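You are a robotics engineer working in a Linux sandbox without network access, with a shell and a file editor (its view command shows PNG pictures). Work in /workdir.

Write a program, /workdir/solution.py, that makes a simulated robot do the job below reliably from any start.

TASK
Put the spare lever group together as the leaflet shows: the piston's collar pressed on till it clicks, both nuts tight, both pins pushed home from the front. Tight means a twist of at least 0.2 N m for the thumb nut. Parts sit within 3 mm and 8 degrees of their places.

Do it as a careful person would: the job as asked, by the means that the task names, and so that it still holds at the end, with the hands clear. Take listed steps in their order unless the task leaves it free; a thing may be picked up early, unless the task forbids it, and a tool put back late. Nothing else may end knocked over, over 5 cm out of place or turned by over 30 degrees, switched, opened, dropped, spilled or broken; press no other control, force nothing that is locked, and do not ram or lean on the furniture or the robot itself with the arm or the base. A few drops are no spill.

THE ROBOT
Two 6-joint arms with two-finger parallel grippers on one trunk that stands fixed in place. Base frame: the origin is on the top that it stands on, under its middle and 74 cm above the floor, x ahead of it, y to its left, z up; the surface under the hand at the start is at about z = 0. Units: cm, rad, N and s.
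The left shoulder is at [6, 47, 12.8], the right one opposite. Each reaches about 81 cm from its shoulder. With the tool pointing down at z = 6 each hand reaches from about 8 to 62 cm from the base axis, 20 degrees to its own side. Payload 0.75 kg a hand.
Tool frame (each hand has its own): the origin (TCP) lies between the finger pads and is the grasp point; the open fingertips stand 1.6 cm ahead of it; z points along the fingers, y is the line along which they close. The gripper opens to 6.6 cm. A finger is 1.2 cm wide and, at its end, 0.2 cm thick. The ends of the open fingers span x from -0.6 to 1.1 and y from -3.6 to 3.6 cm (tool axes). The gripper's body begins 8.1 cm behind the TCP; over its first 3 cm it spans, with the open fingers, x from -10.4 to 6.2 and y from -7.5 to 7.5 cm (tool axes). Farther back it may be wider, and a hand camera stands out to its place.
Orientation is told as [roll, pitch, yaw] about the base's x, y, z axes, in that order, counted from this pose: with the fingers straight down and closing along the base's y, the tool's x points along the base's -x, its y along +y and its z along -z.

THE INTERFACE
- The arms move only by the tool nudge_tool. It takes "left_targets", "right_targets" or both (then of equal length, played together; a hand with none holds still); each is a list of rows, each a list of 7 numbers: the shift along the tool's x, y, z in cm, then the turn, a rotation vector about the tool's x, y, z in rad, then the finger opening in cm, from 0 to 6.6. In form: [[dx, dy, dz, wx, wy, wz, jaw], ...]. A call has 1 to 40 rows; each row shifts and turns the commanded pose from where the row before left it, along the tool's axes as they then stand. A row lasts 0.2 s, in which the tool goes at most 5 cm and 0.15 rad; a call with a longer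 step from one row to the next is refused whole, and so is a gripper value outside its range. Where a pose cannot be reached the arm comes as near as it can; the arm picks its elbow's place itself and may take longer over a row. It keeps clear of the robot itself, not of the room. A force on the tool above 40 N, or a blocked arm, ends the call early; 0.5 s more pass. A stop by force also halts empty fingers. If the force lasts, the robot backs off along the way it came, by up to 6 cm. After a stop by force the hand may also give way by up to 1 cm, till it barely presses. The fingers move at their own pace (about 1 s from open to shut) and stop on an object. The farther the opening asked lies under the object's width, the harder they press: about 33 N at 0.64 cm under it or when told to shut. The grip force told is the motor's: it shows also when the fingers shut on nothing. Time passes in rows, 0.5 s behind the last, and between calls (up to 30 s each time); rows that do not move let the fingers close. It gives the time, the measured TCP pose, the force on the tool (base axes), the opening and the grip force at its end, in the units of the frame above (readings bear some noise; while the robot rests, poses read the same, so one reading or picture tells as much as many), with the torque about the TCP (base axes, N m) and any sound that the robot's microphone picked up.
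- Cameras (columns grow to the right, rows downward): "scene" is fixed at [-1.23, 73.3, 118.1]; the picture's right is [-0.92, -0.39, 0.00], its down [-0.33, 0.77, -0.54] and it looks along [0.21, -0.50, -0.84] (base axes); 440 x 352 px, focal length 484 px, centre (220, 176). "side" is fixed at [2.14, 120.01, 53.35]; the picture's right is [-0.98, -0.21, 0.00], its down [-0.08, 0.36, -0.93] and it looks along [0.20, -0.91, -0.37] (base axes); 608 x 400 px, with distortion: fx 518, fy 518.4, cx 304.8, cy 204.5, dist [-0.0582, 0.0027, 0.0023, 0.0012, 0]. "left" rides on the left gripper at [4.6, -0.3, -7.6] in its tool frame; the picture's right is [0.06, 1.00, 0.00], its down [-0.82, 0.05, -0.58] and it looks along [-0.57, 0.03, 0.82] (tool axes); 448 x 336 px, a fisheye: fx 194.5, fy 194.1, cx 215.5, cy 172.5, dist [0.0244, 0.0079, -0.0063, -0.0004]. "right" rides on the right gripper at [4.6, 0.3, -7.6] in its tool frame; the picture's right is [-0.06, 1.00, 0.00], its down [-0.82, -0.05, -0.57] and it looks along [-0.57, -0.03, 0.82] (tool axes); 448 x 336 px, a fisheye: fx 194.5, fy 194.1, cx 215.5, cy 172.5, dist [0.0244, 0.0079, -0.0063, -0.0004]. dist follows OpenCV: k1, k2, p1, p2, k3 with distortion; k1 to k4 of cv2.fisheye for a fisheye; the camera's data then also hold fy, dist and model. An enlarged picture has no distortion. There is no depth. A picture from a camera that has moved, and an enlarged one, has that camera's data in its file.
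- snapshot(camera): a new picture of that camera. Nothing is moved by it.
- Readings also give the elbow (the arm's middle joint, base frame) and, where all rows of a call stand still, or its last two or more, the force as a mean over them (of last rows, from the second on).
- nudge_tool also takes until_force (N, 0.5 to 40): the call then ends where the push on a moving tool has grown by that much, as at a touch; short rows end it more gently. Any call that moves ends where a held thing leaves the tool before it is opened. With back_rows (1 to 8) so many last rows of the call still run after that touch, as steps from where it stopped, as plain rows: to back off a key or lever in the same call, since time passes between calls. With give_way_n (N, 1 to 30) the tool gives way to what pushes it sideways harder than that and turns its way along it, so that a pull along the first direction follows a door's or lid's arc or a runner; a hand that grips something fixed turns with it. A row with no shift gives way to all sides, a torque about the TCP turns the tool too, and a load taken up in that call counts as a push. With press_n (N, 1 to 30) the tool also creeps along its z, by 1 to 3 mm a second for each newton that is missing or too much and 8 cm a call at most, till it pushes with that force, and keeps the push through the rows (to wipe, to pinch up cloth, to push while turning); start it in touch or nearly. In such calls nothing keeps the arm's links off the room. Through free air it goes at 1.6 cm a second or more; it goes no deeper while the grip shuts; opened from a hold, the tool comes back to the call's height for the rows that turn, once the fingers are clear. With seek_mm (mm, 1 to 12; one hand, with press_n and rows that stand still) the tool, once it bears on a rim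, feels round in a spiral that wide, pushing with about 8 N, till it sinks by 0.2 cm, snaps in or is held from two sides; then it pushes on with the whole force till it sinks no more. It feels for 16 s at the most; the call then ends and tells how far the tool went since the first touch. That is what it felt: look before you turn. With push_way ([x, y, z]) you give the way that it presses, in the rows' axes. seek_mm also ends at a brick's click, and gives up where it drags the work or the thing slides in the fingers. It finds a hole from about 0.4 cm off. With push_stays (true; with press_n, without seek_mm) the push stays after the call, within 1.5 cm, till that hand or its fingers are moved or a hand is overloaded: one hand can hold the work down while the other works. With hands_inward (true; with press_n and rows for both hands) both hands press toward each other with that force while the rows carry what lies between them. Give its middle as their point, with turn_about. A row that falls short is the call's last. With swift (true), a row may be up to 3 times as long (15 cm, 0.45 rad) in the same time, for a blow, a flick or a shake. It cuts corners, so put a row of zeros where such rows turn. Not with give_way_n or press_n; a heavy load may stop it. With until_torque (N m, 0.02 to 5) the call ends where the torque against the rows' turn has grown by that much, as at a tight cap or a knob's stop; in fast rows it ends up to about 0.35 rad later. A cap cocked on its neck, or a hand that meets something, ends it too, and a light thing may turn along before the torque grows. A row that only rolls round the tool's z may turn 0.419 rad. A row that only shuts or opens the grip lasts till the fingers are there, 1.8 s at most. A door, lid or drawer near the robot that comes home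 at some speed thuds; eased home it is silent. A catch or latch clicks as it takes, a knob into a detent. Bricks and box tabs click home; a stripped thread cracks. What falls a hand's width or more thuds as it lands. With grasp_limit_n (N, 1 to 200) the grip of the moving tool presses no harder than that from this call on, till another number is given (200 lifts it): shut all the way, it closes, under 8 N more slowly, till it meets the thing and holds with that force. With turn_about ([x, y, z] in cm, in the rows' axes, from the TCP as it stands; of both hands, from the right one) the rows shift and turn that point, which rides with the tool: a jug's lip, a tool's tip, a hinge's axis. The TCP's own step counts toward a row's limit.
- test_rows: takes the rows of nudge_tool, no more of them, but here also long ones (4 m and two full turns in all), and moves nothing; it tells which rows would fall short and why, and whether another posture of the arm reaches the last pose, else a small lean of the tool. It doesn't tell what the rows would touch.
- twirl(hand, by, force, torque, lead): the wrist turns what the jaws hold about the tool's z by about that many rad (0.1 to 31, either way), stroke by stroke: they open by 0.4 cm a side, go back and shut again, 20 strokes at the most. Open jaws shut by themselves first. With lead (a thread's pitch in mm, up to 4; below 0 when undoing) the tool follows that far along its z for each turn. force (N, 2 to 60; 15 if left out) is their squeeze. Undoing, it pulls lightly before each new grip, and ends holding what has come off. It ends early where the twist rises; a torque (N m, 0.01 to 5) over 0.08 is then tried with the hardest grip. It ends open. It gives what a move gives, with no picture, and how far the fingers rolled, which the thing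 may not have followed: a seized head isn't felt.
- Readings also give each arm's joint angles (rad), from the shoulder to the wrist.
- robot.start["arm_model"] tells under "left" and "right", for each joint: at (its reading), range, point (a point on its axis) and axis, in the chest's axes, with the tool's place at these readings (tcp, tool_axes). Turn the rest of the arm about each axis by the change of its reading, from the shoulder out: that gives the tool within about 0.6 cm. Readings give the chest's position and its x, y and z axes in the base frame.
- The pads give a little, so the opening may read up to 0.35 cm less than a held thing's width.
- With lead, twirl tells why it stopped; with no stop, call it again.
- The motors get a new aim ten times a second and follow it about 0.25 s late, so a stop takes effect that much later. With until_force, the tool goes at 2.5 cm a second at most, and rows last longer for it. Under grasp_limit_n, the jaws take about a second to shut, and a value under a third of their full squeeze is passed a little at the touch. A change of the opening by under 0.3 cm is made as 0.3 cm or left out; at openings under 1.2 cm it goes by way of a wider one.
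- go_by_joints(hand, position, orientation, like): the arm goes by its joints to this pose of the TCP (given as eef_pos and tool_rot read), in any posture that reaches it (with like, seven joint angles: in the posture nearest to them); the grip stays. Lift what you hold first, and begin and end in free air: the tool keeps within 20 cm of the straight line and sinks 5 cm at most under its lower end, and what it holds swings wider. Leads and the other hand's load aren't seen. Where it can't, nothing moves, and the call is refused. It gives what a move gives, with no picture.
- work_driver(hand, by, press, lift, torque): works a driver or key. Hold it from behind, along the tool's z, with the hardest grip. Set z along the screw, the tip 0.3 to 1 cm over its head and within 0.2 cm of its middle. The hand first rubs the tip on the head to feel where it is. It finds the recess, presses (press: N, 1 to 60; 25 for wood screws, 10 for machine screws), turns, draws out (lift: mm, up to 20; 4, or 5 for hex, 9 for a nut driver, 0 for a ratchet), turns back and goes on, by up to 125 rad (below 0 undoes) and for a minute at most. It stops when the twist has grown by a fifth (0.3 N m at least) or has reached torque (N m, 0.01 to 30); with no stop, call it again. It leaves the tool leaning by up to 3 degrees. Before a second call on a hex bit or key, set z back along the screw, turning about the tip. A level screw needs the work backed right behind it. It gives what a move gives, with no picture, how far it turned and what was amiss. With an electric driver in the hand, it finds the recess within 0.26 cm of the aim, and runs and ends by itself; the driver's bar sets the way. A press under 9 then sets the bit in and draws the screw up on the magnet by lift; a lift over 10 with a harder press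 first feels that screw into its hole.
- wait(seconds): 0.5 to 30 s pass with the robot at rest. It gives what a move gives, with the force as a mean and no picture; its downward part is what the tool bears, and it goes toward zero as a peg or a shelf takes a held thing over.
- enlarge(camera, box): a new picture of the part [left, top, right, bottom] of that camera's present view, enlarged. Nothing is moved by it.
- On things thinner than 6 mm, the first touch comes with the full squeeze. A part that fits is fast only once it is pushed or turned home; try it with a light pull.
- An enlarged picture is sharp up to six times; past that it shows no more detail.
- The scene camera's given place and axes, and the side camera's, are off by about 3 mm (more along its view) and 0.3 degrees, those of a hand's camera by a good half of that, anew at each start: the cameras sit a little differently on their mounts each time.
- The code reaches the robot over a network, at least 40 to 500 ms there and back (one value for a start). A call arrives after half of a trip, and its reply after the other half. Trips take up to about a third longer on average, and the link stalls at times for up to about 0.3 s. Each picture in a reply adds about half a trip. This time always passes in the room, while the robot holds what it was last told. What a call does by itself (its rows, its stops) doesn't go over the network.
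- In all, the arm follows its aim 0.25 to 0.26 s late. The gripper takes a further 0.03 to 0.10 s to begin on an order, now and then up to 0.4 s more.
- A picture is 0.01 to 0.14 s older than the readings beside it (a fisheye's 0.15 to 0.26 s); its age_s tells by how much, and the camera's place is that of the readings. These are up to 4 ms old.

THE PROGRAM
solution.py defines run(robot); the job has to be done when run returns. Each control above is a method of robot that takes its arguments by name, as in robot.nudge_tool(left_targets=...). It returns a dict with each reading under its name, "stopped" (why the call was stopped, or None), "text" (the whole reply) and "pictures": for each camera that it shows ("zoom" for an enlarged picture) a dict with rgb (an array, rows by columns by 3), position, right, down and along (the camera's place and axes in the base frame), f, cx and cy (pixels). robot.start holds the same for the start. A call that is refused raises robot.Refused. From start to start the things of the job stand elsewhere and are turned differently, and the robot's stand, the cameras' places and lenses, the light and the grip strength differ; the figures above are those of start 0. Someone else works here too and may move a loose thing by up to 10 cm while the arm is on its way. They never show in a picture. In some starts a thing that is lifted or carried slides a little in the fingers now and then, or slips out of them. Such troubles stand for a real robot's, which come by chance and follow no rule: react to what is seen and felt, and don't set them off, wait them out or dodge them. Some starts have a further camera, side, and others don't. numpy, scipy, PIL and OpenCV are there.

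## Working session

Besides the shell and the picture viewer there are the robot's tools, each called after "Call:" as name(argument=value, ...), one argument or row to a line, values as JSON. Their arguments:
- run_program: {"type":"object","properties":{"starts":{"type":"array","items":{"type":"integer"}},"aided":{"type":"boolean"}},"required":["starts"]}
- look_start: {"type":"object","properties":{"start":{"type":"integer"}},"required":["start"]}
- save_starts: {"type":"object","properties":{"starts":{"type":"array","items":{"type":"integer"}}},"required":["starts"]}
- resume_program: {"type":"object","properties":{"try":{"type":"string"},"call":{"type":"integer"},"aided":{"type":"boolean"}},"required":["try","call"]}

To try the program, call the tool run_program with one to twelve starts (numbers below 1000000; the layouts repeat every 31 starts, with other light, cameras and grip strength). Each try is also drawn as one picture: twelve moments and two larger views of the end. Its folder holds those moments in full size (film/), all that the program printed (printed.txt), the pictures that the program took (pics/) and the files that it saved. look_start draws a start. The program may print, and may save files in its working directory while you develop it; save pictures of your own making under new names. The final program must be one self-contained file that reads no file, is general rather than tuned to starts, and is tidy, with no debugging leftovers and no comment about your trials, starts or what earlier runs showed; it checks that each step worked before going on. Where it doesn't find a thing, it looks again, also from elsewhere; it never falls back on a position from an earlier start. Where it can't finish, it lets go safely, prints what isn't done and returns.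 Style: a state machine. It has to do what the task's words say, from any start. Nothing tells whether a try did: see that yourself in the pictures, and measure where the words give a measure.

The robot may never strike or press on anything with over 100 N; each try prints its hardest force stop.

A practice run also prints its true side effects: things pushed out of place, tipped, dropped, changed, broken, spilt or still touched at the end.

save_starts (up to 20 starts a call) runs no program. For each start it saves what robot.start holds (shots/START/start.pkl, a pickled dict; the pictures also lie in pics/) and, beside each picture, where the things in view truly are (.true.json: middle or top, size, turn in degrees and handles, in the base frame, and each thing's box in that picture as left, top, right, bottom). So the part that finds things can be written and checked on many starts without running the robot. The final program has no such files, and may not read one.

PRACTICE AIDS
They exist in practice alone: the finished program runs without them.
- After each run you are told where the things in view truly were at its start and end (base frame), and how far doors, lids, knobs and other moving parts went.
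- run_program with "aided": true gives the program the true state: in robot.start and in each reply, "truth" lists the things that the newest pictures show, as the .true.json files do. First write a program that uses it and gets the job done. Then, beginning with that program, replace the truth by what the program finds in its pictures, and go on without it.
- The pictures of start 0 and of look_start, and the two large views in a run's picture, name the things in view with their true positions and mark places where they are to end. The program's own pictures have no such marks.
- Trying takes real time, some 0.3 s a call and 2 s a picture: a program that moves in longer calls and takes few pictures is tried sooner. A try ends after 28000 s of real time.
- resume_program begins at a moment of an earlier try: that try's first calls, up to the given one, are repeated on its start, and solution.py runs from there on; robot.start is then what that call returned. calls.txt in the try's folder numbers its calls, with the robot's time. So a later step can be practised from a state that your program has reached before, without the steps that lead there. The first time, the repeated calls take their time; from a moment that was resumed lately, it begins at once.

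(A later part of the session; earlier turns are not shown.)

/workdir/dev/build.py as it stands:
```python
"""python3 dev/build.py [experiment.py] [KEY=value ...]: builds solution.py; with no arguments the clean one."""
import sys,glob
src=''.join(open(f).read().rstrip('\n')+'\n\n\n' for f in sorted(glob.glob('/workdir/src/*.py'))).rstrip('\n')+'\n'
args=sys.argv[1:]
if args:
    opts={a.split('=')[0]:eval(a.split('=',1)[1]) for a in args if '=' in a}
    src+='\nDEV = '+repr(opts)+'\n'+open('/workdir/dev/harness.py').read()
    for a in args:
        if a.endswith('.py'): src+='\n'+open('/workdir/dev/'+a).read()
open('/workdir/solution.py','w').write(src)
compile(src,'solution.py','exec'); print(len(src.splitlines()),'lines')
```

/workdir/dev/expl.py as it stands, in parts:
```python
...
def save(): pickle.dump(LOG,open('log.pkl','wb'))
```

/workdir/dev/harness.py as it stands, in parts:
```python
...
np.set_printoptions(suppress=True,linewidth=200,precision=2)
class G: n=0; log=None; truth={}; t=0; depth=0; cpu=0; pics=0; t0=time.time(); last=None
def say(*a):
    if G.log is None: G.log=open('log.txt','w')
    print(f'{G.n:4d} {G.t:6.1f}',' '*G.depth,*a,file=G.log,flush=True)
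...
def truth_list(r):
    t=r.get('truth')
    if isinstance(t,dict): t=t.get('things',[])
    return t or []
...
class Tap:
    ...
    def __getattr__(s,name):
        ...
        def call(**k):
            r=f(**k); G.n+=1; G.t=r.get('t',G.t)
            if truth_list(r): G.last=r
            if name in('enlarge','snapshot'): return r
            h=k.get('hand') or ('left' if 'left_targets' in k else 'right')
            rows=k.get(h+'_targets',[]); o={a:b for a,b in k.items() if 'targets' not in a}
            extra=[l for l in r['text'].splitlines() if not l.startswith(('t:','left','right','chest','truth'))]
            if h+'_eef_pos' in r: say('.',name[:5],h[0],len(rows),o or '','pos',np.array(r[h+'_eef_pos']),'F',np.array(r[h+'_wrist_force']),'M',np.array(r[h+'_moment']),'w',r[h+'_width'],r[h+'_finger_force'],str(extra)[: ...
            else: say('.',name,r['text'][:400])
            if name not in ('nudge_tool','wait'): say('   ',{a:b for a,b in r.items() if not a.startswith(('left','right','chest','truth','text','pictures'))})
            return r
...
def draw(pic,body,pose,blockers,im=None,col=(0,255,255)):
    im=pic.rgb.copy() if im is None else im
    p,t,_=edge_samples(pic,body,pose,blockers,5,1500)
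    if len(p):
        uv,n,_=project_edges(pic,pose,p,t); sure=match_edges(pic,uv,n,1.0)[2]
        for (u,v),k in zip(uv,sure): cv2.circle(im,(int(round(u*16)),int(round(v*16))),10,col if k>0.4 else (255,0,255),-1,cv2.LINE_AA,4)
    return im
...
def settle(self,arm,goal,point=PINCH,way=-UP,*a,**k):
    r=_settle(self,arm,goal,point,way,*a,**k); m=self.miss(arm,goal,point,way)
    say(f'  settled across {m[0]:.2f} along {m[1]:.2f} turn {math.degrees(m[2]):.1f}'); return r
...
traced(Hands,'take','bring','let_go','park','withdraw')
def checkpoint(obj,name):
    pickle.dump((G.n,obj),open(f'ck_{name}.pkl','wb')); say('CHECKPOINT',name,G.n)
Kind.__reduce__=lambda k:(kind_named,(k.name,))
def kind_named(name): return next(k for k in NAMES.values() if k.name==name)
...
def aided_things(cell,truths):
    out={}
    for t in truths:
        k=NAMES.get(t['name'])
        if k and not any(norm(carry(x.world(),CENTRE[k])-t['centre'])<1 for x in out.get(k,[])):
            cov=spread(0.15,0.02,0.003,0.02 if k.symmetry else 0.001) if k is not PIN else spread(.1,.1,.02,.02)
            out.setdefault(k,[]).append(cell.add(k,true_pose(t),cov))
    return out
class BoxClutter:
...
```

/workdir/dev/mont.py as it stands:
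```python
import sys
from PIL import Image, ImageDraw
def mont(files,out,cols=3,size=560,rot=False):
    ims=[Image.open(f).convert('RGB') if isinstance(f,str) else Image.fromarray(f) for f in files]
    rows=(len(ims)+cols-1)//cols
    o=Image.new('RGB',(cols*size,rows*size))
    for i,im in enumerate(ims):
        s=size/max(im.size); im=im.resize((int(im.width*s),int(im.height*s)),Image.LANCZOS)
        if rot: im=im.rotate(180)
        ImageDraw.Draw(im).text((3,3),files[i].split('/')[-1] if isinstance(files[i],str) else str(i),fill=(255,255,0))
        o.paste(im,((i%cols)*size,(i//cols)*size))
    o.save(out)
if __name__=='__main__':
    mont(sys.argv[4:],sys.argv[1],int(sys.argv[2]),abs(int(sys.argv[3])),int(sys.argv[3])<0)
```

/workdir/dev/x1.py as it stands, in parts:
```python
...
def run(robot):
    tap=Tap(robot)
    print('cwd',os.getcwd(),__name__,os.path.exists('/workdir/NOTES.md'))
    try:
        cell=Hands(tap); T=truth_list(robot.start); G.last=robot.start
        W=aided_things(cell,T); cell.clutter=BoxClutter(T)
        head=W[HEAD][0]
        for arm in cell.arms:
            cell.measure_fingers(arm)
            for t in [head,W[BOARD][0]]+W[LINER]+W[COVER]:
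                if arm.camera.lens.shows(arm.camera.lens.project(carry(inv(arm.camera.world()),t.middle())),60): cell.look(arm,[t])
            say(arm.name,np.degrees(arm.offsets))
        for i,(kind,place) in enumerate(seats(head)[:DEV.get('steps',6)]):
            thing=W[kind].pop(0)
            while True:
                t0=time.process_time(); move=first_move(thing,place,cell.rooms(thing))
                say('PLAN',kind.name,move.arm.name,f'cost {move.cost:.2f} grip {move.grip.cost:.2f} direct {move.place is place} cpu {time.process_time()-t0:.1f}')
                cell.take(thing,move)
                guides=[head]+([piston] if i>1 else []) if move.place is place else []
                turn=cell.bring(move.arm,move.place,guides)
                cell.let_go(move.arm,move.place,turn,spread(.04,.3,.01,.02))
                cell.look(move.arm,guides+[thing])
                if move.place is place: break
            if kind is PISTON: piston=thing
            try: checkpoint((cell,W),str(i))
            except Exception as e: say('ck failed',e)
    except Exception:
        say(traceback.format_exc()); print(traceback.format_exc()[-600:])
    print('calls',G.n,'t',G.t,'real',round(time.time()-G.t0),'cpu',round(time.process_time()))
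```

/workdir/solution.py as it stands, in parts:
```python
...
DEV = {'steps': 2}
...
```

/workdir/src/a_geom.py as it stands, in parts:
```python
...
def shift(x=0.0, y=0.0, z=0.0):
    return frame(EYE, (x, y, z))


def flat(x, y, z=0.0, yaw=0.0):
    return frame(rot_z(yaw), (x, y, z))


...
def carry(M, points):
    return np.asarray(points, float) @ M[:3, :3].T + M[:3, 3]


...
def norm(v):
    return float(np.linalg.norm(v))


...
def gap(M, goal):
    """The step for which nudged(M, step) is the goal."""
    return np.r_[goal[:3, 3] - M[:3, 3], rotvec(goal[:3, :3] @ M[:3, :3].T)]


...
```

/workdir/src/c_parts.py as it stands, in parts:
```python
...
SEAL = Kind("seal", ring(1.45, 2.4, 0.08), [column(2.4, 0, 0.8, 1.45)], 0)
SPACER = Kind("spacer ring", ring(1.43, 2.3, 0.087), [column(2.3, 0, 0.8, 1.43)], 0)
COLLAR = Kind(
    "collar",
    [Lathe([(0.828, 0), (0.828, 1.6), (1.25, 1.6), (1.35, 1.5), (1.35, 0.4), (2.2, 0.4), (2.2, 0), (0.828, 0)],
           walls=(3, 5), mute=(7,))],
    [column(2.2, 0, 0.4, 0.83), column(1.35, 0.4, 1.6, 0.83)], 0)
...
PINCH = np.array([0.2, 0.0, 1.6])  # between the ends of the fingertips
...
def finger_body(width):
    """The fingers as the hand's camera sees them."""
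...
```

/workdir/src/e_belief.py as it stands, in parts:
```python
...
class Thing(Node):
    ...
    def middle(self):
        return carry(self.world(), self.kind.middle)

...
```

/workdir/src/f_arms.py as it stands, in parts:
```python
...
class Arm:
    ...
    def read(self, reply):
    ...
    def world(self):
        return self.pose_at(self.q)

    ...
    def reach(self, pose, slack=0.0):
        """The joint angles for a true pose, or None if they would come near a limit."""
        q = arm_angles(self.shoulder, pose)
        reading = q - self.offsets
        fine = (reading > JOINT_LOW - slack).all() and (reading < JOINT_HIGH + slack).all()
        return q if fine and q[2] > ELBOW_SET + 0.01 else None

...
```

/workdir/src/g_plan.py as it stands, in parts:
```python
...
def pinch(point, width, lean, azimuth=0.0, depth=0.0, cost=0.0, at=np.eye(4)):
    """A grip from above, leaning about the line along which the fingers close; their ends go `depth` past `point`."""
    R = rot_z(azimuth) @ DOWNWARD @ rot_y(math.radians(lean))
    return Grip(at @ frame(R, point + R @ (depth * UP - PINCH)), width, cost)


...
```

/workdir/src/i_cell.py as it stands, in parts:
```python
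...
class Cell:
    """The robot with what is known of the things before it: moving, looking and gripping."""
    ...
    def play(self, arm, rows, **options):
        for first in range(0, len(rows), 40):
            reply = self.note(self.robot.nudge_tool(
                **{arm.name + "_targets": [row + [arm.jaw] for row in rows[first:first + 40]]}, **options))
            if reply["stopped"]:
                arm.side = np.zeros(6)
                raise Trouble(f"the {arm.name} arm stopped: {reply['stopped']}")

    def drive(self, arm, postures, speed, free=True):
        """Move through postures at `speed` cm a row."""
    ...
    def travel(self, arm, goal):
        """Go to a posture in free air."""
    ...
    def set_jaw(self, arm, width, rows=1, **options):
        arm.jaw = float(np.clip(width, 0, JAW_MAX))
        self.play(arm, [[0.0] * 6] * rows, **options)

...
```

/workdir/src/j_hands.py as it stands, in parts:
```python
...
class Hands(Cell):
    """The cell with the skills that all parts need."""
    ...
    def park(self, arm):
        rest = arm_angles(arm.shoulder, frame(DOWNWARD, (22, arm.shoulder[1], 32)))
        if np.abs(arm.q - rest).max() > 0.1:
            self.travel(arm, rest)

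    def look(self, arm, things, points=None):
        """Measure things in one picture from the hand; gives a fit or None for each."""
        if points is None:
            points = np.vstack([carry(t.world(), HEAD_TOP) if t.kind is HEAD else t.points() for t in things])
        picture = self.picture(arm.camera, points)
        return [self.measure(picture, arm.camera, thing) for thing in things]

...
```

```bash
cd /workdir/runs/009_start0; cut -c1-230 log.txt; python3 ../../dev/mont.py /tmp/m1.png 4 448 v*.jpg
```

```text
   2    0.0    see liner OK score 0.70 n 675 chi 1.3 off [-0.51 -0.75  0.41] [ 1.5 -0.9 -0.3] sd 2.09 err [ 0.02  0.   -0.  ] tilt 0.0/0 yaw 58.0/58.0 cpu 0.3
   2    0.0  left [-0.82 -0.29 -0.15  1.79  0.41 -0.47]
   4    0.0    see parts board OK score 0.69 n 388 chi 9.1 off [ 1.11 -1.14 -0.46] [ 2.7 -1.3  6.1] sd 2.16 err [-0.   -0.03 -0.  ] tilt 0.1/0 yaw -64.1/-63.0 cpu 0.4
   5    0.0    see liner NONE
   5    0.0  right [ 1.88 -0.06 -0.58 -3.59  0.22 -3.5 ]
   5    0.0  PLAN liner left cost 0.14 grip 0.07 direct True cpu 0.3
   5    0.0  take(liner,_)
   5    0.0   park(right)
   5    0.0    travel(right,_)
   6    6.0     . nudge r 17  pos [ 21.91 -46.43  31.77] F [4.9 2.1 3.9] M [-0.01 -0.2   0.  ] w 6.59 0.0 
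   7    6.8   . nudge l 1  pos [34.84  6.86 24.13] F [ 1.9 -2.5  2.4] M [0.08 0.14 0.01] w 6.59 0.1 
   7    6.8   travel(left,_)
   8   10.3    . nudge l 14  pos [45.78 16.14 16.56] F [10.7 -8.   1.4] M [ 0.17  0.16 -0.03] w 6.59 0.0 
   9   11.7    . nudge l 4  pos [47.51 14.96 13.92] F [-5.7  3.2  0.7] M [0.1  0.19 0.01] w 6.59 0.0 
  10   11.7     see liner OK score 0.72 n 584 chi 2.2 off [-0.15  0.15  0.04] [-0.   0.  -0.3] sd 0.24 err [ 0.01 -0.09  0.  ] tilt 0.0/0 yaw 58.0/58.0 cpu 0.2
  11   14.4   . nudge l 9  pos [47.34 15.11  8.42] F [ 0.6 -0.5  3.4] M [ 0.15  0.12 -0.06] w 6.59 0.1 
  11   14.4     settled across 0.20 along -0.08 turn 0.4
  12   14.4     see liner OK score 0.66 n 644 chi 0.4 off [-0.02  0.02  0.03] [-0.  -0.1 -0. ] sd 0.11 err [ 0.01 -0.11 -0.  ] tilt 0.0/0 yaw 58.0/58.0 cpu 0.1
  13   15.7   . nudge l 2  pos [47.18 14.91  8.42] F [-9.1  6.3 -1.7] M [-0.08 -0.22 -0.04] w 6.59 0.2 
  14   16.7   . nudge l 2  pos [47.48 14.78  8.44] F [-8.4  4.7  0.5] M [ 0.19  0.14 -0.01] w 6.59 0.1 
  15   17.8   . nudge l 2  pos [47.45 14.91  8.13] F [ 9.2 -7.4  0.2] M [0.04 0.23 0.  ] w 6.59 0.0 
  16   18.8   . nudge l 2  pos [47.3  15.06  8.2 ] F [ 1.  -0.8 -5.1] M [-0.17 -0.17  0.04] w 6.59 0.0 
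  17   19.8   . nudge l 2  pos [47.62 14.93  8.57] F [ 5.8 -2.7 -2.5] M [ 0.2   0.17 -0.02] w 6.59 0.1 
  17   19.8     settled across 0.19 along 0.08 turn 0.4
  17   19.8   ease(left,_,0.90)
  18   21.0    . nudge l 3  pos [47.52 14.77  8.04] F [ 3.4 -1.3  2.9] M [ 0.12  0.17 -0.03] w 6.59 0.0 
  19   22.0    . nudge l 2  pos [47.45 14.84  7.63] F [ 0.6 -1.2  3.3] M [ 0.17  0.15 -0.02] w 6.59 0.0 
  20   23.0    . nudge l 2  pos [47.53 15.01  6.52] F [ 1.2 -0.8  3.7] M [ 0.09  0.19 -0.01] w 6.59 0.1 
  20   23.0    -> -0.02
  21   24.1   . nudge l 2  pos [47.47 15.    6.5 ] F [ 2.8 -1.6  1.3] M [-0.1  -0.06  0.  ] w 6.59 0.1 
  22   25.1   . nudge l 2  pos [47.33 14.89  6.5 ] F [ 1.6 -1.1  0.4] M [ 0.06  0.2  -0.08] w 6.59 0.0 
  22   25.1     settled across 0.12 along -0.05 turn 0.3
  23   26.6   . nudge l 1 {'grasp_limit_n': 200} pos [47.29 14.84  6.52] F [-4.4  3.   0. ] M [-0.08 -0.22  0.02] w 5.62 32.7 
  24   28.0   . nudge l 4  pos [47.29 14.9   9.21] F [-0.5  0.3 -5.5] M [-0.17 -0.13  0.04] w 5.62 33.4 
  25   28.0     see liner OK score 0.60 n 615 chi 0.2 off [0.   0.06 0.  ] [-0.  -0.1 -0.1] sd 0.14 err [ 0.05 -0.06  0.04] tilt 0.8/1 yaw 58.2/58.0 cpu 0.2
  25   28.0  bring(left,_,_)
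  25   28.0   park(right)
  25   28.0   travel(left,_)
  26   31.1    . nudge l 9  pos [42.16 18.52 22.56] F [ 9.8 -6.4  3.2] M [0.07 0.1  0.  ] w 5.62 32.8 
  27   34.9    . nudge l 16  pos [27.    1.86 23.61] F [-4.9 11.3 -6. ] M [-0.23 -0.03 -0.02] w 5.62 33.1 
  28   34.9     see liner OK score 0.62 n 519 chi 0.0 off [0.   0.   0.01] [-0.  0.  0.] sd 0.07 err [-0.    0.21  0.16] tilt 0.9/1 yaw 59.0/58.0 cpu 0.2
  28   34.9     see group head OK score 0.85 n 316 chi 7.7 off [ 0.16  0.06 -0.22] [ 0.1 -0.7  1.1] sd 0.24 err [0.07 0.07 0.02] tilt 0.1/0 yaw 88.2/89.0 cpu 0.2
  29   38.8   . nudge l 13  pos [26.92  1.69 16.07] F [  5.5 -10.4   1.6] M [ 0.23  0.05 -0.01] w 5.62 32.7 
  30   39.8   . nudge l 2  pos [27.13  1.97 16.22] F [ 1.9 -6.3 -1.5] M [-0.21 -0.03  0.04] w 5.62 33.0 
  30   39.8     settled across 0.11 along -0.14 turn 0.5
  31   39.8     see liner OK score 0.61 n 496 chi 0.0 off [-0.   -0.   -0.01] [0. 0. 0.] sd 0.07 err [ 0.03  0.08 -0.05] tilt 0.5/1 yaw 57.9/57.0 cpu 0.2
  31   39.8     see group head OK score 0.72 n 348 chi 1.0 off [-0.02 -0.   -0.01] [ 0.  -0.2  0. ] sd 0.08 err [0.09 0.07 0.02] tilt 0.1/0 yaw 88.0/89.0 cpu 0.1
  32   41.4   . nudge l 2  pos [27.11  1.82 16.32] F [  5.8 -11.1   2.7] M [ 0.23  0.09 -0.02] w 5.62 32.9 
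  33   42.4   . nudge l 2  pos [27.08  1.91 16.19] F [  5.7 -12.3   1.6] M [ 0.22  0.08 -0.01] w 5.62 33.1 
  33   42.4     settled across 0.04 along 0.00 turn 0.3
  33   42.4   ease(left,_,0.35,_)
  34   43.4    . nudge l 2  pos [27.11  1.92 16.  ] F [-0.1  0.9  0.4] M [-0.03  0.07 -0.02] w 5.62 33.2 
  35   44.4    . nudge l 2  pos [27.17  1.93 15.8 ] F [ 2.  -1.   2.2] M [ 0.18  0.15 -0.03] w 5.62 33.1 
  36   45.4    . nudge l 2  pos [27.    1.91 15.14] F [ 1.6 -1.2  3.3] M [0.19 0.02 0.02] w 5.62 32.9 
  36   45.4    -> -0.04
  36   45.4   ease(left,_,0.80,_)
  37   46.4    . nudge l 2  pos [27.02  1.89 14.48] F [ 0.7 -1.2  3.3] M [0.25 0.03 0.  ] w 5.62 32.4 
  38   47.4    . nudge l 2  pos [27.05  1.9  13.82] F [ 0.2 -1.4  3.4] M [ 0.16  0.19 -0.01] w 5.62 33.3 
  39   48.5    . nudge l 2  pos [27.04  1.9  13.09] F [ 0.7 -2.5  3.6] M [ 0.16  0.16 -0.03] w 5.62 32.9 
  40   49.5    . nudge l 2  pos [27.03  1.89 12.38] F [-0.8 -2.5  4.1] M [0.14 0.16 0.02] w 5.62 32.7 
  41   50.5    . nudge l 2  pos [27.03  1.89 11.61] F [ 0.1 -3.1  2.7] M [ 0.18  0.21 -0.01] w 5.62 32.7 
  42   51.5    . nudge l 2  pos [27.07  1.88 11.13] F [-2.4 -1.4 11.1] M [ 0.42 -0.01  0.02] w 5.62 32.5 
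  43   52.5    . nudge l 2  pos [27.09  1.86 11.13] F [-0.9 -5.6 14.7] M [ 0.27  0.38 -0.05] w 5.62 32.5 
  44   53.5    . nudge l 2  pos [27.09  1.86 11.13] F [-2.8 -1.3 17.5] M [0.32 0.43 0.04] w 5.62 32.8 
  45   54.5    . nudge l 2  pos [27.09  1.85 11.13] F [-8.3  7.9  9.5] M [-0.14  0.03  0.  ] w 5.62 33.5 
  45   54.5    -> 0.22
  45   54.5  let_go(left,_,_,_)
  46   56.8   . nudge l 3 {'grasp_limit_n': 200} pos [27.14  1.86 11.16] F [ 1.7 -2.8  2.1] M [ 0.18  0.09 -0.04] w 6.42 0.1 
  46   56.8   withdraw(left,_,_)
  47   58.2    . nudge l 4  pos [27.6   2.33 13.37] F [-0.6  1.2 -3.8] M [-0.23 -0.05  0.04] w 6.42 0.0 
  48   58.2    see group head OK score 0.69 n 424 chi 0.4 off [-0.02  0.02 -0.  ] [ 0.   0.  -0.1] sd 0.07 err [0.08 0.07 0.02] tilt 0.1/0 yaw 88.1/89.0 cpu 0.2
  48   58.2    see liner OK score 0.72 n 273 chi 1.1 off [ 0.03  0.09 -0.03] [-0.1  0.  -0. ] sd 0.23 err [-0.03  0.07 -0.11] tilt 0.0/0 yaw 58.1/58.0 cpu 0.0
  48   58.2  ck failed Can't pickle <class '<run_path>.Hands'>: import of module '<run_path>' failed
  48   58.2  PLAN piston left cost 0.07 grip 0.00 direct True cpu 0.0
  48   58.2  take(piston,_)
  48   58.2   park(right)
  49   60.1   . nudge l 1  pos [27.71  2.35 13.45] F [ 1.2 -2.4 -2.5] M [-0.12  0.02 -0.01] w 2.17 0.0 
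  49   60.1   travel(left,_)
  50   61.3    . nudge l 3  pos [26.88  4.08 17.28] F [ 1.4 -4.5 -2.1] M [-0.05 -0.12  0.04] w 2.17 0.1 
  51   66.7    . nudge l 24  pos [42.9  34.43 19.42] F [ 8.7 -3.8  0.9] M [ 0.01 -0.23  0.02] w 2.17 0.0 
  52   66.7     see piston OK score 0.77 n 686 chi 5.0 off [-0.17 -0.07  0.14] [-0.2 -0.2 -0.1] sd 0.23 err [-0.01 -0.   -0.01] tilt 0.1/0 yaw -104.1/-104.0 cpu 0.2
  53   69.1   . nudge l 7  pos [42.67 34.47 15.21] F [0.7 0.5 3.6] M [ 0.01  0.24 -0.05] w 2.17 0.1 
  53   69.1     settled across 0.10 along 0.22 turn 0.6
  54   69.1     see piston OK score 0.73 n 672 chi 1.7 off [ 0.   -0.03  0.05] [-0.  -0.1  0. ] sd 0.11 err [ 0.02 -0.01 -0.01] tilt 0.1/0 yaw -104.2/-104.0 cpu 0.1
  55   70.4   . nudge l 2  pos [42.59 34.37 14.81] F [-2.9  1.6 -1. ] M [-0.01 -0.23  0.02] w 2.17 0.1 
  56   71.4   . nudge l 2  pos [42.73 34.35 14.83] F [-2.6  0.3  0.9] M [ 0.17  0.18 -0.01] w 2.17 0.0 
  56   71.4     settled across 0.08 along -0.12 turn 0.4
  56   71.4   ease(left,_,0.90)
  57   72.5    . nudge l 2  pos [42.79 34.38 14.23] F [1.  0.  3.3] M [ 0.15  0.18 -0.04] w 2.17 0.1 
  58   73.5    . nudge l 2  pos [42.74 34.45 13.36] F [-1.1  0.8  1.7] M [-0.01 -0.1   0.03] w 2.17 0.1 
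  59   74.5    . nudge l 2  pos [42.78 34.42 12.6 ] F [1.6 0.4 3.1] M [0.07 0.23 0.02] w 2.17 0.1 
  59   74.5    -> -0.04
  59   74.5     settled across 0.00 along -0.04 turn 0.4
  60   75.5   . nudge l 1 {'grasp_limit_n': 200} pos [42.72 34.44 12.52] F [-3.8  0.8  2.4] M [-0.1  -0.2   0.01] w 1.52 32.9 
  60   75.5  Traceback (most recent call last):
  File "solution.py", line 1610, in run
    cell.take(thing,move)
    ~~~~~~~~~^^^^^^^^^^^^
  File "solution.py", line 1533, in g
    try: r=f(self,*a,**k)
           ~^^^^^^^^^^^^^
  File "solution.py", line 1412, in take
    raise Trouble(f"the grip on the {kind.name} is {arm.width:.2f} cm wide")
<run_path>.Trouble: the grip on the piston is 1.52 cm wide
```

View /tmp/m1.png

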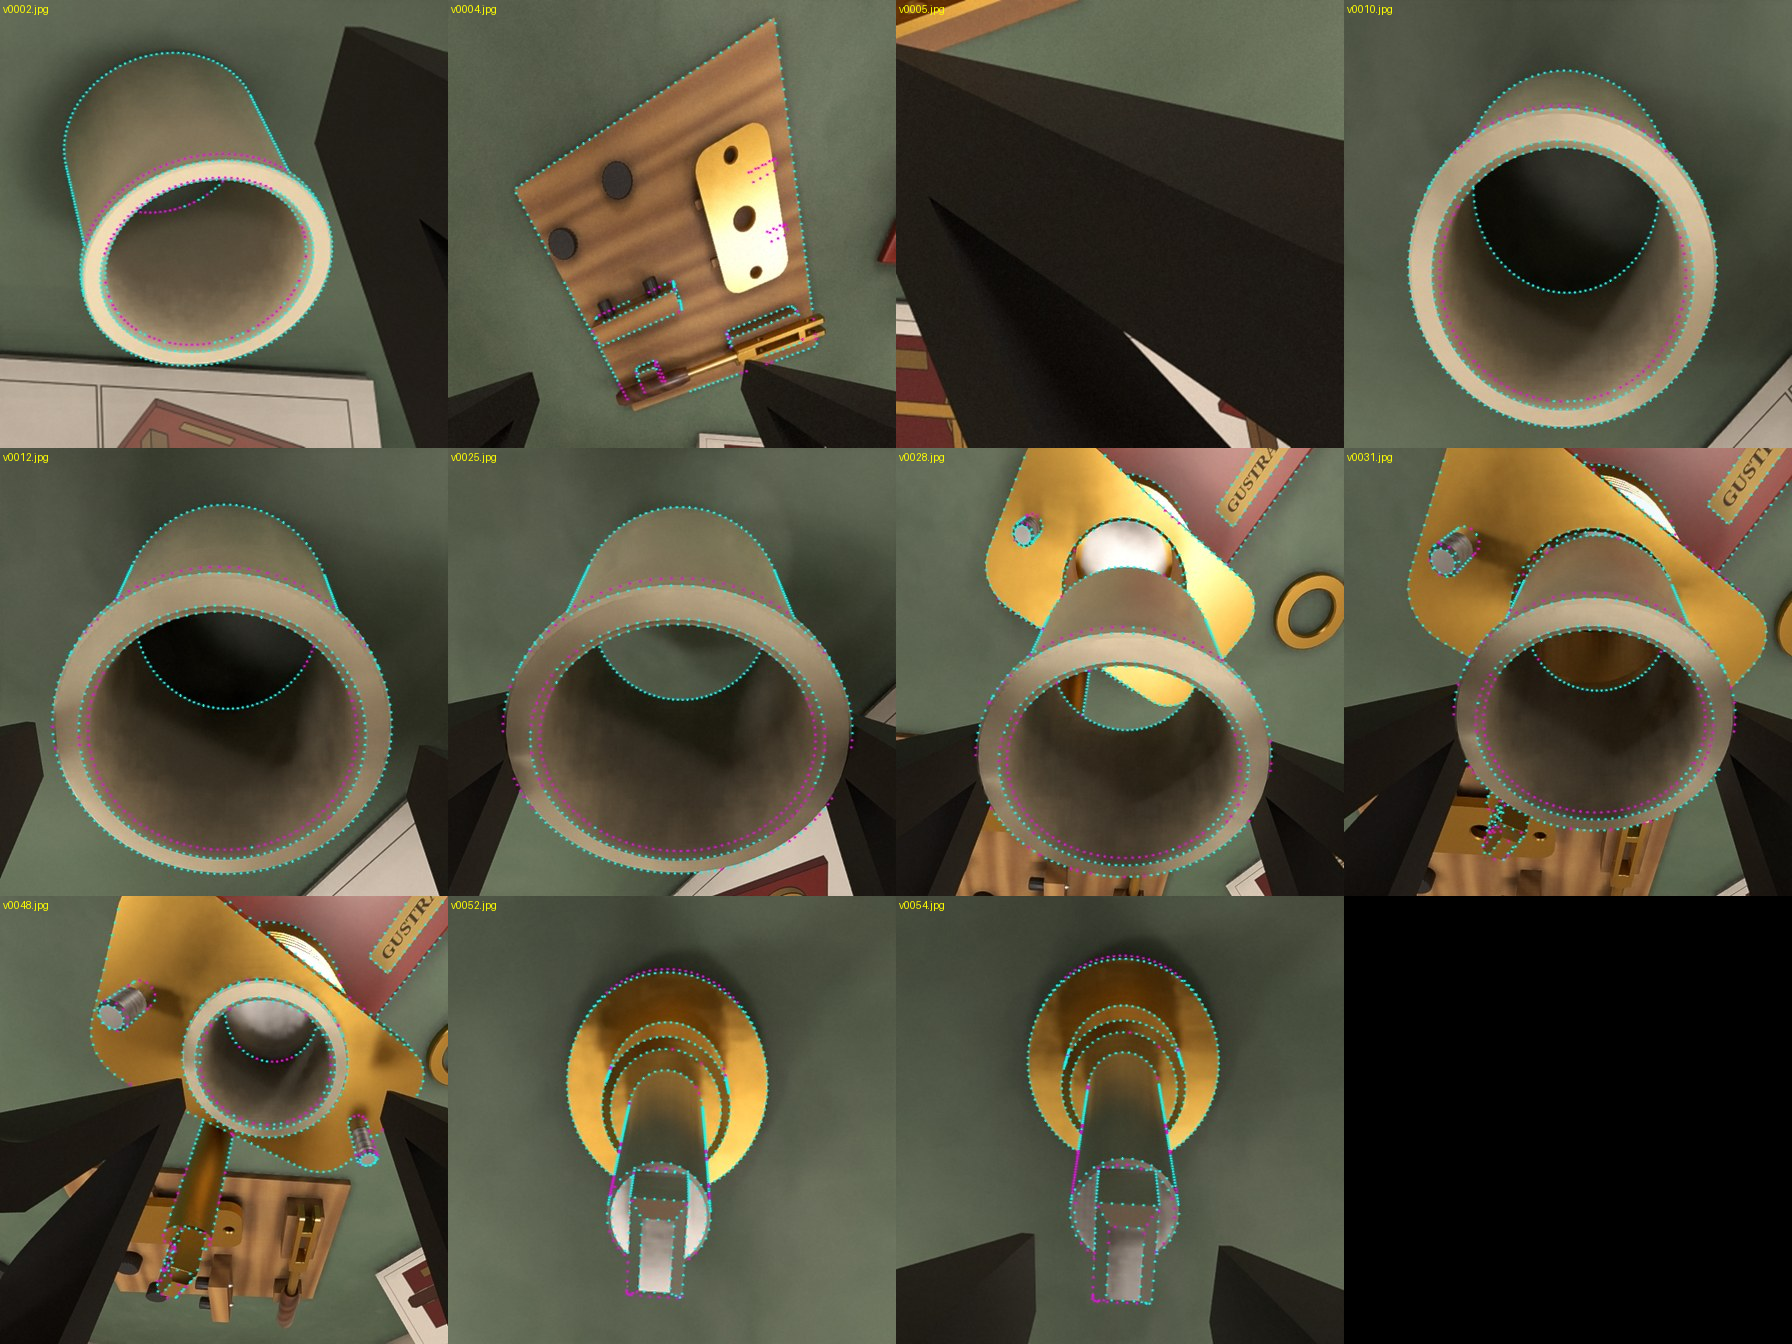

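```bash
cd /workdir; python3 - <<'E'
p='dev/harness.py'; s=open(p).read()
s=s.replace("def checkpoint(obj,name):\n","def checkpoint(obj,name):\n    import types; m=sys.modules.setdefault(__name__,types.ModuleType(__name__)); m.__dict__.update(globals())\n")
s=s.replace("            if name in('enlarge','snapshot'): return r\n","            G.calls.append((G.n,name,k,{a:b for a,b in r.items() if a not in('pictures','text')}))\n            if name in('enlarge','snapshot'): return r\n")
s=s.replace("last=None\n","last=None; calls=[]\n")
s+='''
_mf=Cell.measure_fingers
def measure_fingers(self,arm):
    G.fit=None; _mf(self,arm); f=G.fit
    say('  fingers',arm.name,f and f'score {f.score:.2f}','mount',gap(arm.camera.told,arm.camera.pose)*(1,1,1,57,57,57),'sd',np.sqrt(np.diag(self.belief.cov)[arm.camera.slot])[:3])
    if f and DEV.get('draw',1): Image.fromarray(draw(G.pic,finger_body(arm.width),f.pose,[])).save(f'v{G.n:04d}.jpg',quality=88)
Cell.measure_fingers=measure_fingers
_picture=Cell.picture
def picture(self,*a,**k):
    G.pic=_picture(self,*a,**k); return G.pic
Cell.picture=picture
def finish():
    pickle.dump(G.calls,open('calls.pkl','wb'))
    print('calls',G.n,'t',G.t,'real',round(time.time()-G.t0),'cpu',round(time.process_time()))
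'''
open(p,'w').write(s)
p='dev/x1.py'; s=open(p).read()
s=s[:s.index("    print('calls'")]+"    finish()\n"
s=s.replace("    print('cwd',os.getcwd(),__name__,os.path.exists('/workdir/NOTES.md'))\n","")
open(p,'w').write(s)
E
cat > dev/x2.py <<'E'
def run(robot):
    tap=Tap(robot); rng=np.random.default_rng(1)
    try:
        cell=Hands(tap); T=truth_list(robot.start); G.last=robot.start
        W=aided_things(cell,T); cell.clutter=BoxClutter(T)
        thing=min(W[SEAL]+W[SPACER]+W[COLLAR],key=lambda t:abs(norm(t.middle()[:2]-(6,47))-38))
        arm=cell.arms[0]; cell.park(cell.arms[1]); c=thing.middle()
        az=math.atan2(c[1]-47,c[0]-6)
        for w in (6.6,3,1.2,5):
            cell.set_jaw(arm,w,rows=4); cell.measure_fingers(arm)
        for a,h,lean in ((0,14,0),(1.5,9,0),(-1.5,9,0),(0,6,-20),(0,6,20),(2.6,7,0),(0,4,0)):
            M=flat(c[0],c[1],0,az+a)@pinch((0,0,h),0,lean).pose; q=arm.reach(M)
            if q is None: continue
            cell.travel(arm,q); cell.look(arm,[thing]); cell.measure_fingers(arm)
        say('offsets',np.degrees(arm.offsets))
        cell.set_jaw(arm,6.6,rows=3)
        for w in (6.6,):
            M=flat(c[0],c[1],0,az)@pinch((0,0,1.0),0,0).pose
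            cell.settle(arm,M); cell.look(arm,[thing])
            for i in range(8):
                cell.play(arm,[[0,0,0.2,0,0,0]]); say('tipz',carry(arm.world(),PINCH)[2].round(2),'rel',(carry(arm.world(),PINCH)[2]-thing.world()[2,3]).round(2))
            cell.look(arm,[thing]); say('tipz',carry(arm.world(),PINCH)[2].round(2))
        cell.drive(arm,[arm.reach(shift(z=5)@M)],1)
        for i in range(30):
            d=rng.normal(size=3)*rng.choice([0.05,0.15,0.4]); cell.play(arm,[[*d,0,0,0]])
    except Exception:
        say(traceback.format_exc()); print(traceback.format_exc()[-600:])
    finish()
E
python3 dev/build.py x2.py
```

```text
1632 lines
```

Call:
run_program(
  starts=[0,5,9],
  aided=true,
)

```text
start 0: the program ran to its end; ended at 96 s after 78 calls; force stops 0; side effects: none; picture: runs/010_start0/film.png
truly, at the start (base frame, cm): spare group head middle [27.0, 6.0, 7.9], turned 89.0 degrees; cylinder liner middle [47.2, 15.1, 3.2], turned 58.0 degrees; piston middle [42.8, 34.7, 6.4], turned -104.0 degrees; piston seal middle [23.0, 31.2, 0.4], turned -112.0 degrees; piston seal middle [28.5, 39.6, 0.4], turned -136.0 degrees; spacer ring middle [39.2, 6.1, 0.4], turned 13.0 degrees; cylinder cover middle [29.2, -18.7, 2.3], turned -63.0 degrees; hand lever middle [42.4, -19.5, 3.9], turned -63.0 degrees; cross pin middle [36.0, -26.0, 3.4], turned -63.0 degrees; cross pin middle [38.2, -30.4, 3.4], turned -63.0 degrees; piston collar middle [34.5, 25.3, 0.8], turned -52.0 degrees; thumb nut middle [26.9, -29.9, 1.6], turned -63.0 degrees; thumb nut middle [31.8, -35.2, 1.6], turned 98.0 degrees; parts board middle [34.3, -23.4, 2.4], turned -63.0 degrees; lever group leaflet middle [64.3, 2.2, 13.3], turned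 -91.0 degrees; mill crank middle [41.6, 49.2, 16.3], turned -90.0 degrees
truly, at the end (base frame, cm): spare group head middle [27.0, 6.0, 7.9], turned 89.0 degrees; cylinder liner middle [47.2, 15.1, 3.2], turned 58.0 degrees; piston middle [42.8, 34.7, 6.4], turned -104.0 degrees; piston seal middle [23.0, 31.2, 0.4], turned -112.0 degrees; piston seal middle [28.5, 39.6, 0.4], turned -136.0 degrees; spacer ring middle [39.2, 6.1, 0.4], turned 13.0 degrees; cylinder cover middle [29.2, -18.7, 2.3], turned -63.0 degrees; hand lever middle [42.4, -19.5, 3.9], turned -63.0 degrees; cross pin middle [36.0, -26.0, 3.4], turned -63.0 degrees; cross pin middle [38.2, -30.4, 3.4], turned -63.0 degrees; piston collar middle [34.5, 25.3, 0.8], turned -52.0 degrees; thumb nut middle [26.9, -29.9, 1.6], turned -63.0 degrees; thumb nut middle [31.8, -35.2, 1.6], turned 98.0 degrees; worn cone burr middle [27.6, 46.4, 2.0], turned -90.0 degrees; mill crank middle [41.6, 49.2, 16.3], turned -90.0 degrees; ring burr middle [41.6, 53.4, 8.0], turned -90.0 degrees
calls 78 t 95.6 real 37 cpu 4

start 5: the program ran to its end; ended at 122 s after 78 calls; force stops 0; side effects: none; picture: runs/010_start5/film.png
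truly, at the start (base frame, cm): spare group head middle [36.8, -7.1, 7.9], turned 12.0 degrees; cylinder liner middle [37.6, 12.2, 3.2], turned 84.0 degrees; piston middle [43.6, 23.6, 6.4], turned -108.0 degrees; piston seal middle [21.6, 22.0, 0.4], turned 66.0 degrees; piston seal middle [13.9, 1.3, 0.4], turned -15.0 degrees; spacer ring middle [30.5, 26.8, 0.4], turned 137.0 degrees; cylinder cover middle [35.6, -24.0, 2.3], turned -95.0 degrees; hand lever middle [46.5, -31.5, 3.9], turned -95.0 degrees; cross pin middle [37.7, -33.7, 3.4], turned -95.0 degrees; cross pin middle [37.3, -38.7, 3.4], turned -95.0 degrees; piston collar middle [25.7, 14.2, 0.8], turned -96.0 degrees; thumb nut middle [26.0, -31.9, 1.6], turned 175.0 degrees; thumb nut middle [27.4, -38.4, 1.6], turned -95.0 degrees; crank nut middle [41.6, 43.4, 16.3], turned -90.0 degrees; mill crank middle [41.6, 39.2, 16.3], turned -90.0 degrees; mill hopper middle [41.6, 43.4, 11.5], turned -90.0 degrees
truly, at the end (base frame, cm): spare group head middle [36.8, -7.1, 7.9], turned 12.0 degrees; cylinder liner middle [37.6, 12.2, 3.2], turned 84.0 degrees; piston middle [43.6, 23.6, 6.4], turned -108.0 degrees; piston seal middle [21.6, 22.0, 0.4], turned 66.0 degrees; piston seal middle [13.9, 1.3, 0.4], turned -15.0 degrees; spacer ring middle [30.5, 26.8, 0.4], turned 137.0 degrees; cylinder cover middle [35.6, -24.0, 2.3], turned -95.0 degrees; hand lever middle [46.5, -31.5, 3.9], turned -95.0 degrees; cross pin middle [37.7, -33.7, 3.4], turned -95.0 degrees; cross pin middle [37.3, -38.7, 3.4], turned -95.0 degrees; piston collar middle [25.7, 14.2, 0.8], turned -96.0 degrees; thumb nut middle [26.0, -31.9, 1.6], turned 175.0 degrees; thumb nut middle [27.4, -38.4, 1.6], turned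 -95.0 degrees; worn cone burr middle [27.6, 36.4, 2.0], turned -90.0 degrees; mill crank middle [41.6, 39.2, 16.3], turned -90.0 degrees; cone burr middle [41.6, 43.4, 8.6], turned -90.0 degrees
calls 78 t 121.5 real 43 cpu 4

start 9: the program ran to its end; ended at 94 s after 78 calls; force stops 0; side effects: none; picture: runs/010_start9/film.png
truly, at the start (base frame, cm): spare group head middle [32.7, -6.7, 7.9], turned -84.0 degrees; cylinder liner middle [19.4, 9.4, 3.2], turned 123.0 degrees; piston middle [39.7, 23.3, 6.4], turned -118.0 degrees; piston seal middle [19.2, -1.9, 0.4], turned -154.0 degrees; piston seal middle [10.3, 25.7, 0.4], turned -172.0 degrees; spacer ring middle [48.1, -1.4, 0.4], turned 65.0 degrees; cylinder cover middle [30.1, -25.4, 2.3], turned -89.0 degrees; hand lever middle [41.7, -31.7, 3.9], turned -89.0 degrees; cross pin middle [33.2, -34.8, 3.4], turned -89.0 degrees; cross pin middle [33.3, -39.8, 3.4], turned -89.0 degrees; piston collar middle [37.6, 8.9, 0.8], turned -92.0 degrees; thumb nut middle [23.3, -34.5, 1.6], turned -89.0 degrees; thumb nut middle [23.4, -40.5, 1.6], turned -89.0 degrees; crank nut middle [41.6, 43.4, 16.3], turned -90.0 degrees; mill crank middle [41.6, 39.2, 16.3], turned -90.0 degrees; mill hopper middle [41.6, 43.4, 11.5], turned -90.0 degrees
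truly, at the end (base frame, cm): spare group head middle [32.7, -6.7, 7.9], turned -84.0 degrees; cylinder liner middle [19.4, 9.4, 3.2], turned 123.0 degrees; piston middle [39.7, 23.3, 6.4], turned -118.0 degrees; piston seal middle [19.2, -1.9, 0.4], turned -154.0 degrees; piston seal middle [10.3, 25.7, 0.4], turned -172.0 degrees; spacer ring middle [48.1, -1.4, 0.4], turned 65.0 degrees; cylinder cover middle [30.1, -25.4, 2.3], turned -89.0 degrees; hand lever middle [41.7, -31.7, 3.9], turned -89.0 degrees; cross pin middle [33.2, -34.8, 3.4], turned -89.0 degrees; cross pin middle [33.3, -39.8, 3.4], turned -89.0 degrees; piston collar middle [37.6, 8.9, 0.8], turned -92.0 degrees; thumb nut middle [23.3, -34.5, 1.6], turned -89.0 degrees; thumb nut middle [23.4, -40.5, 1.6], turned -89.0 degrees; mill crank middle [41.6, 39.2, 16.3], turned -90.0 degrees; worn cone burr middle [27.6, 36.4, 2.0], turned -90.0 degrees; lever group leaflet middle [63.5, -11.6, 13.3], turned -89.0 degrees
calls 78 t 94.4 real 38 cpu 4
```

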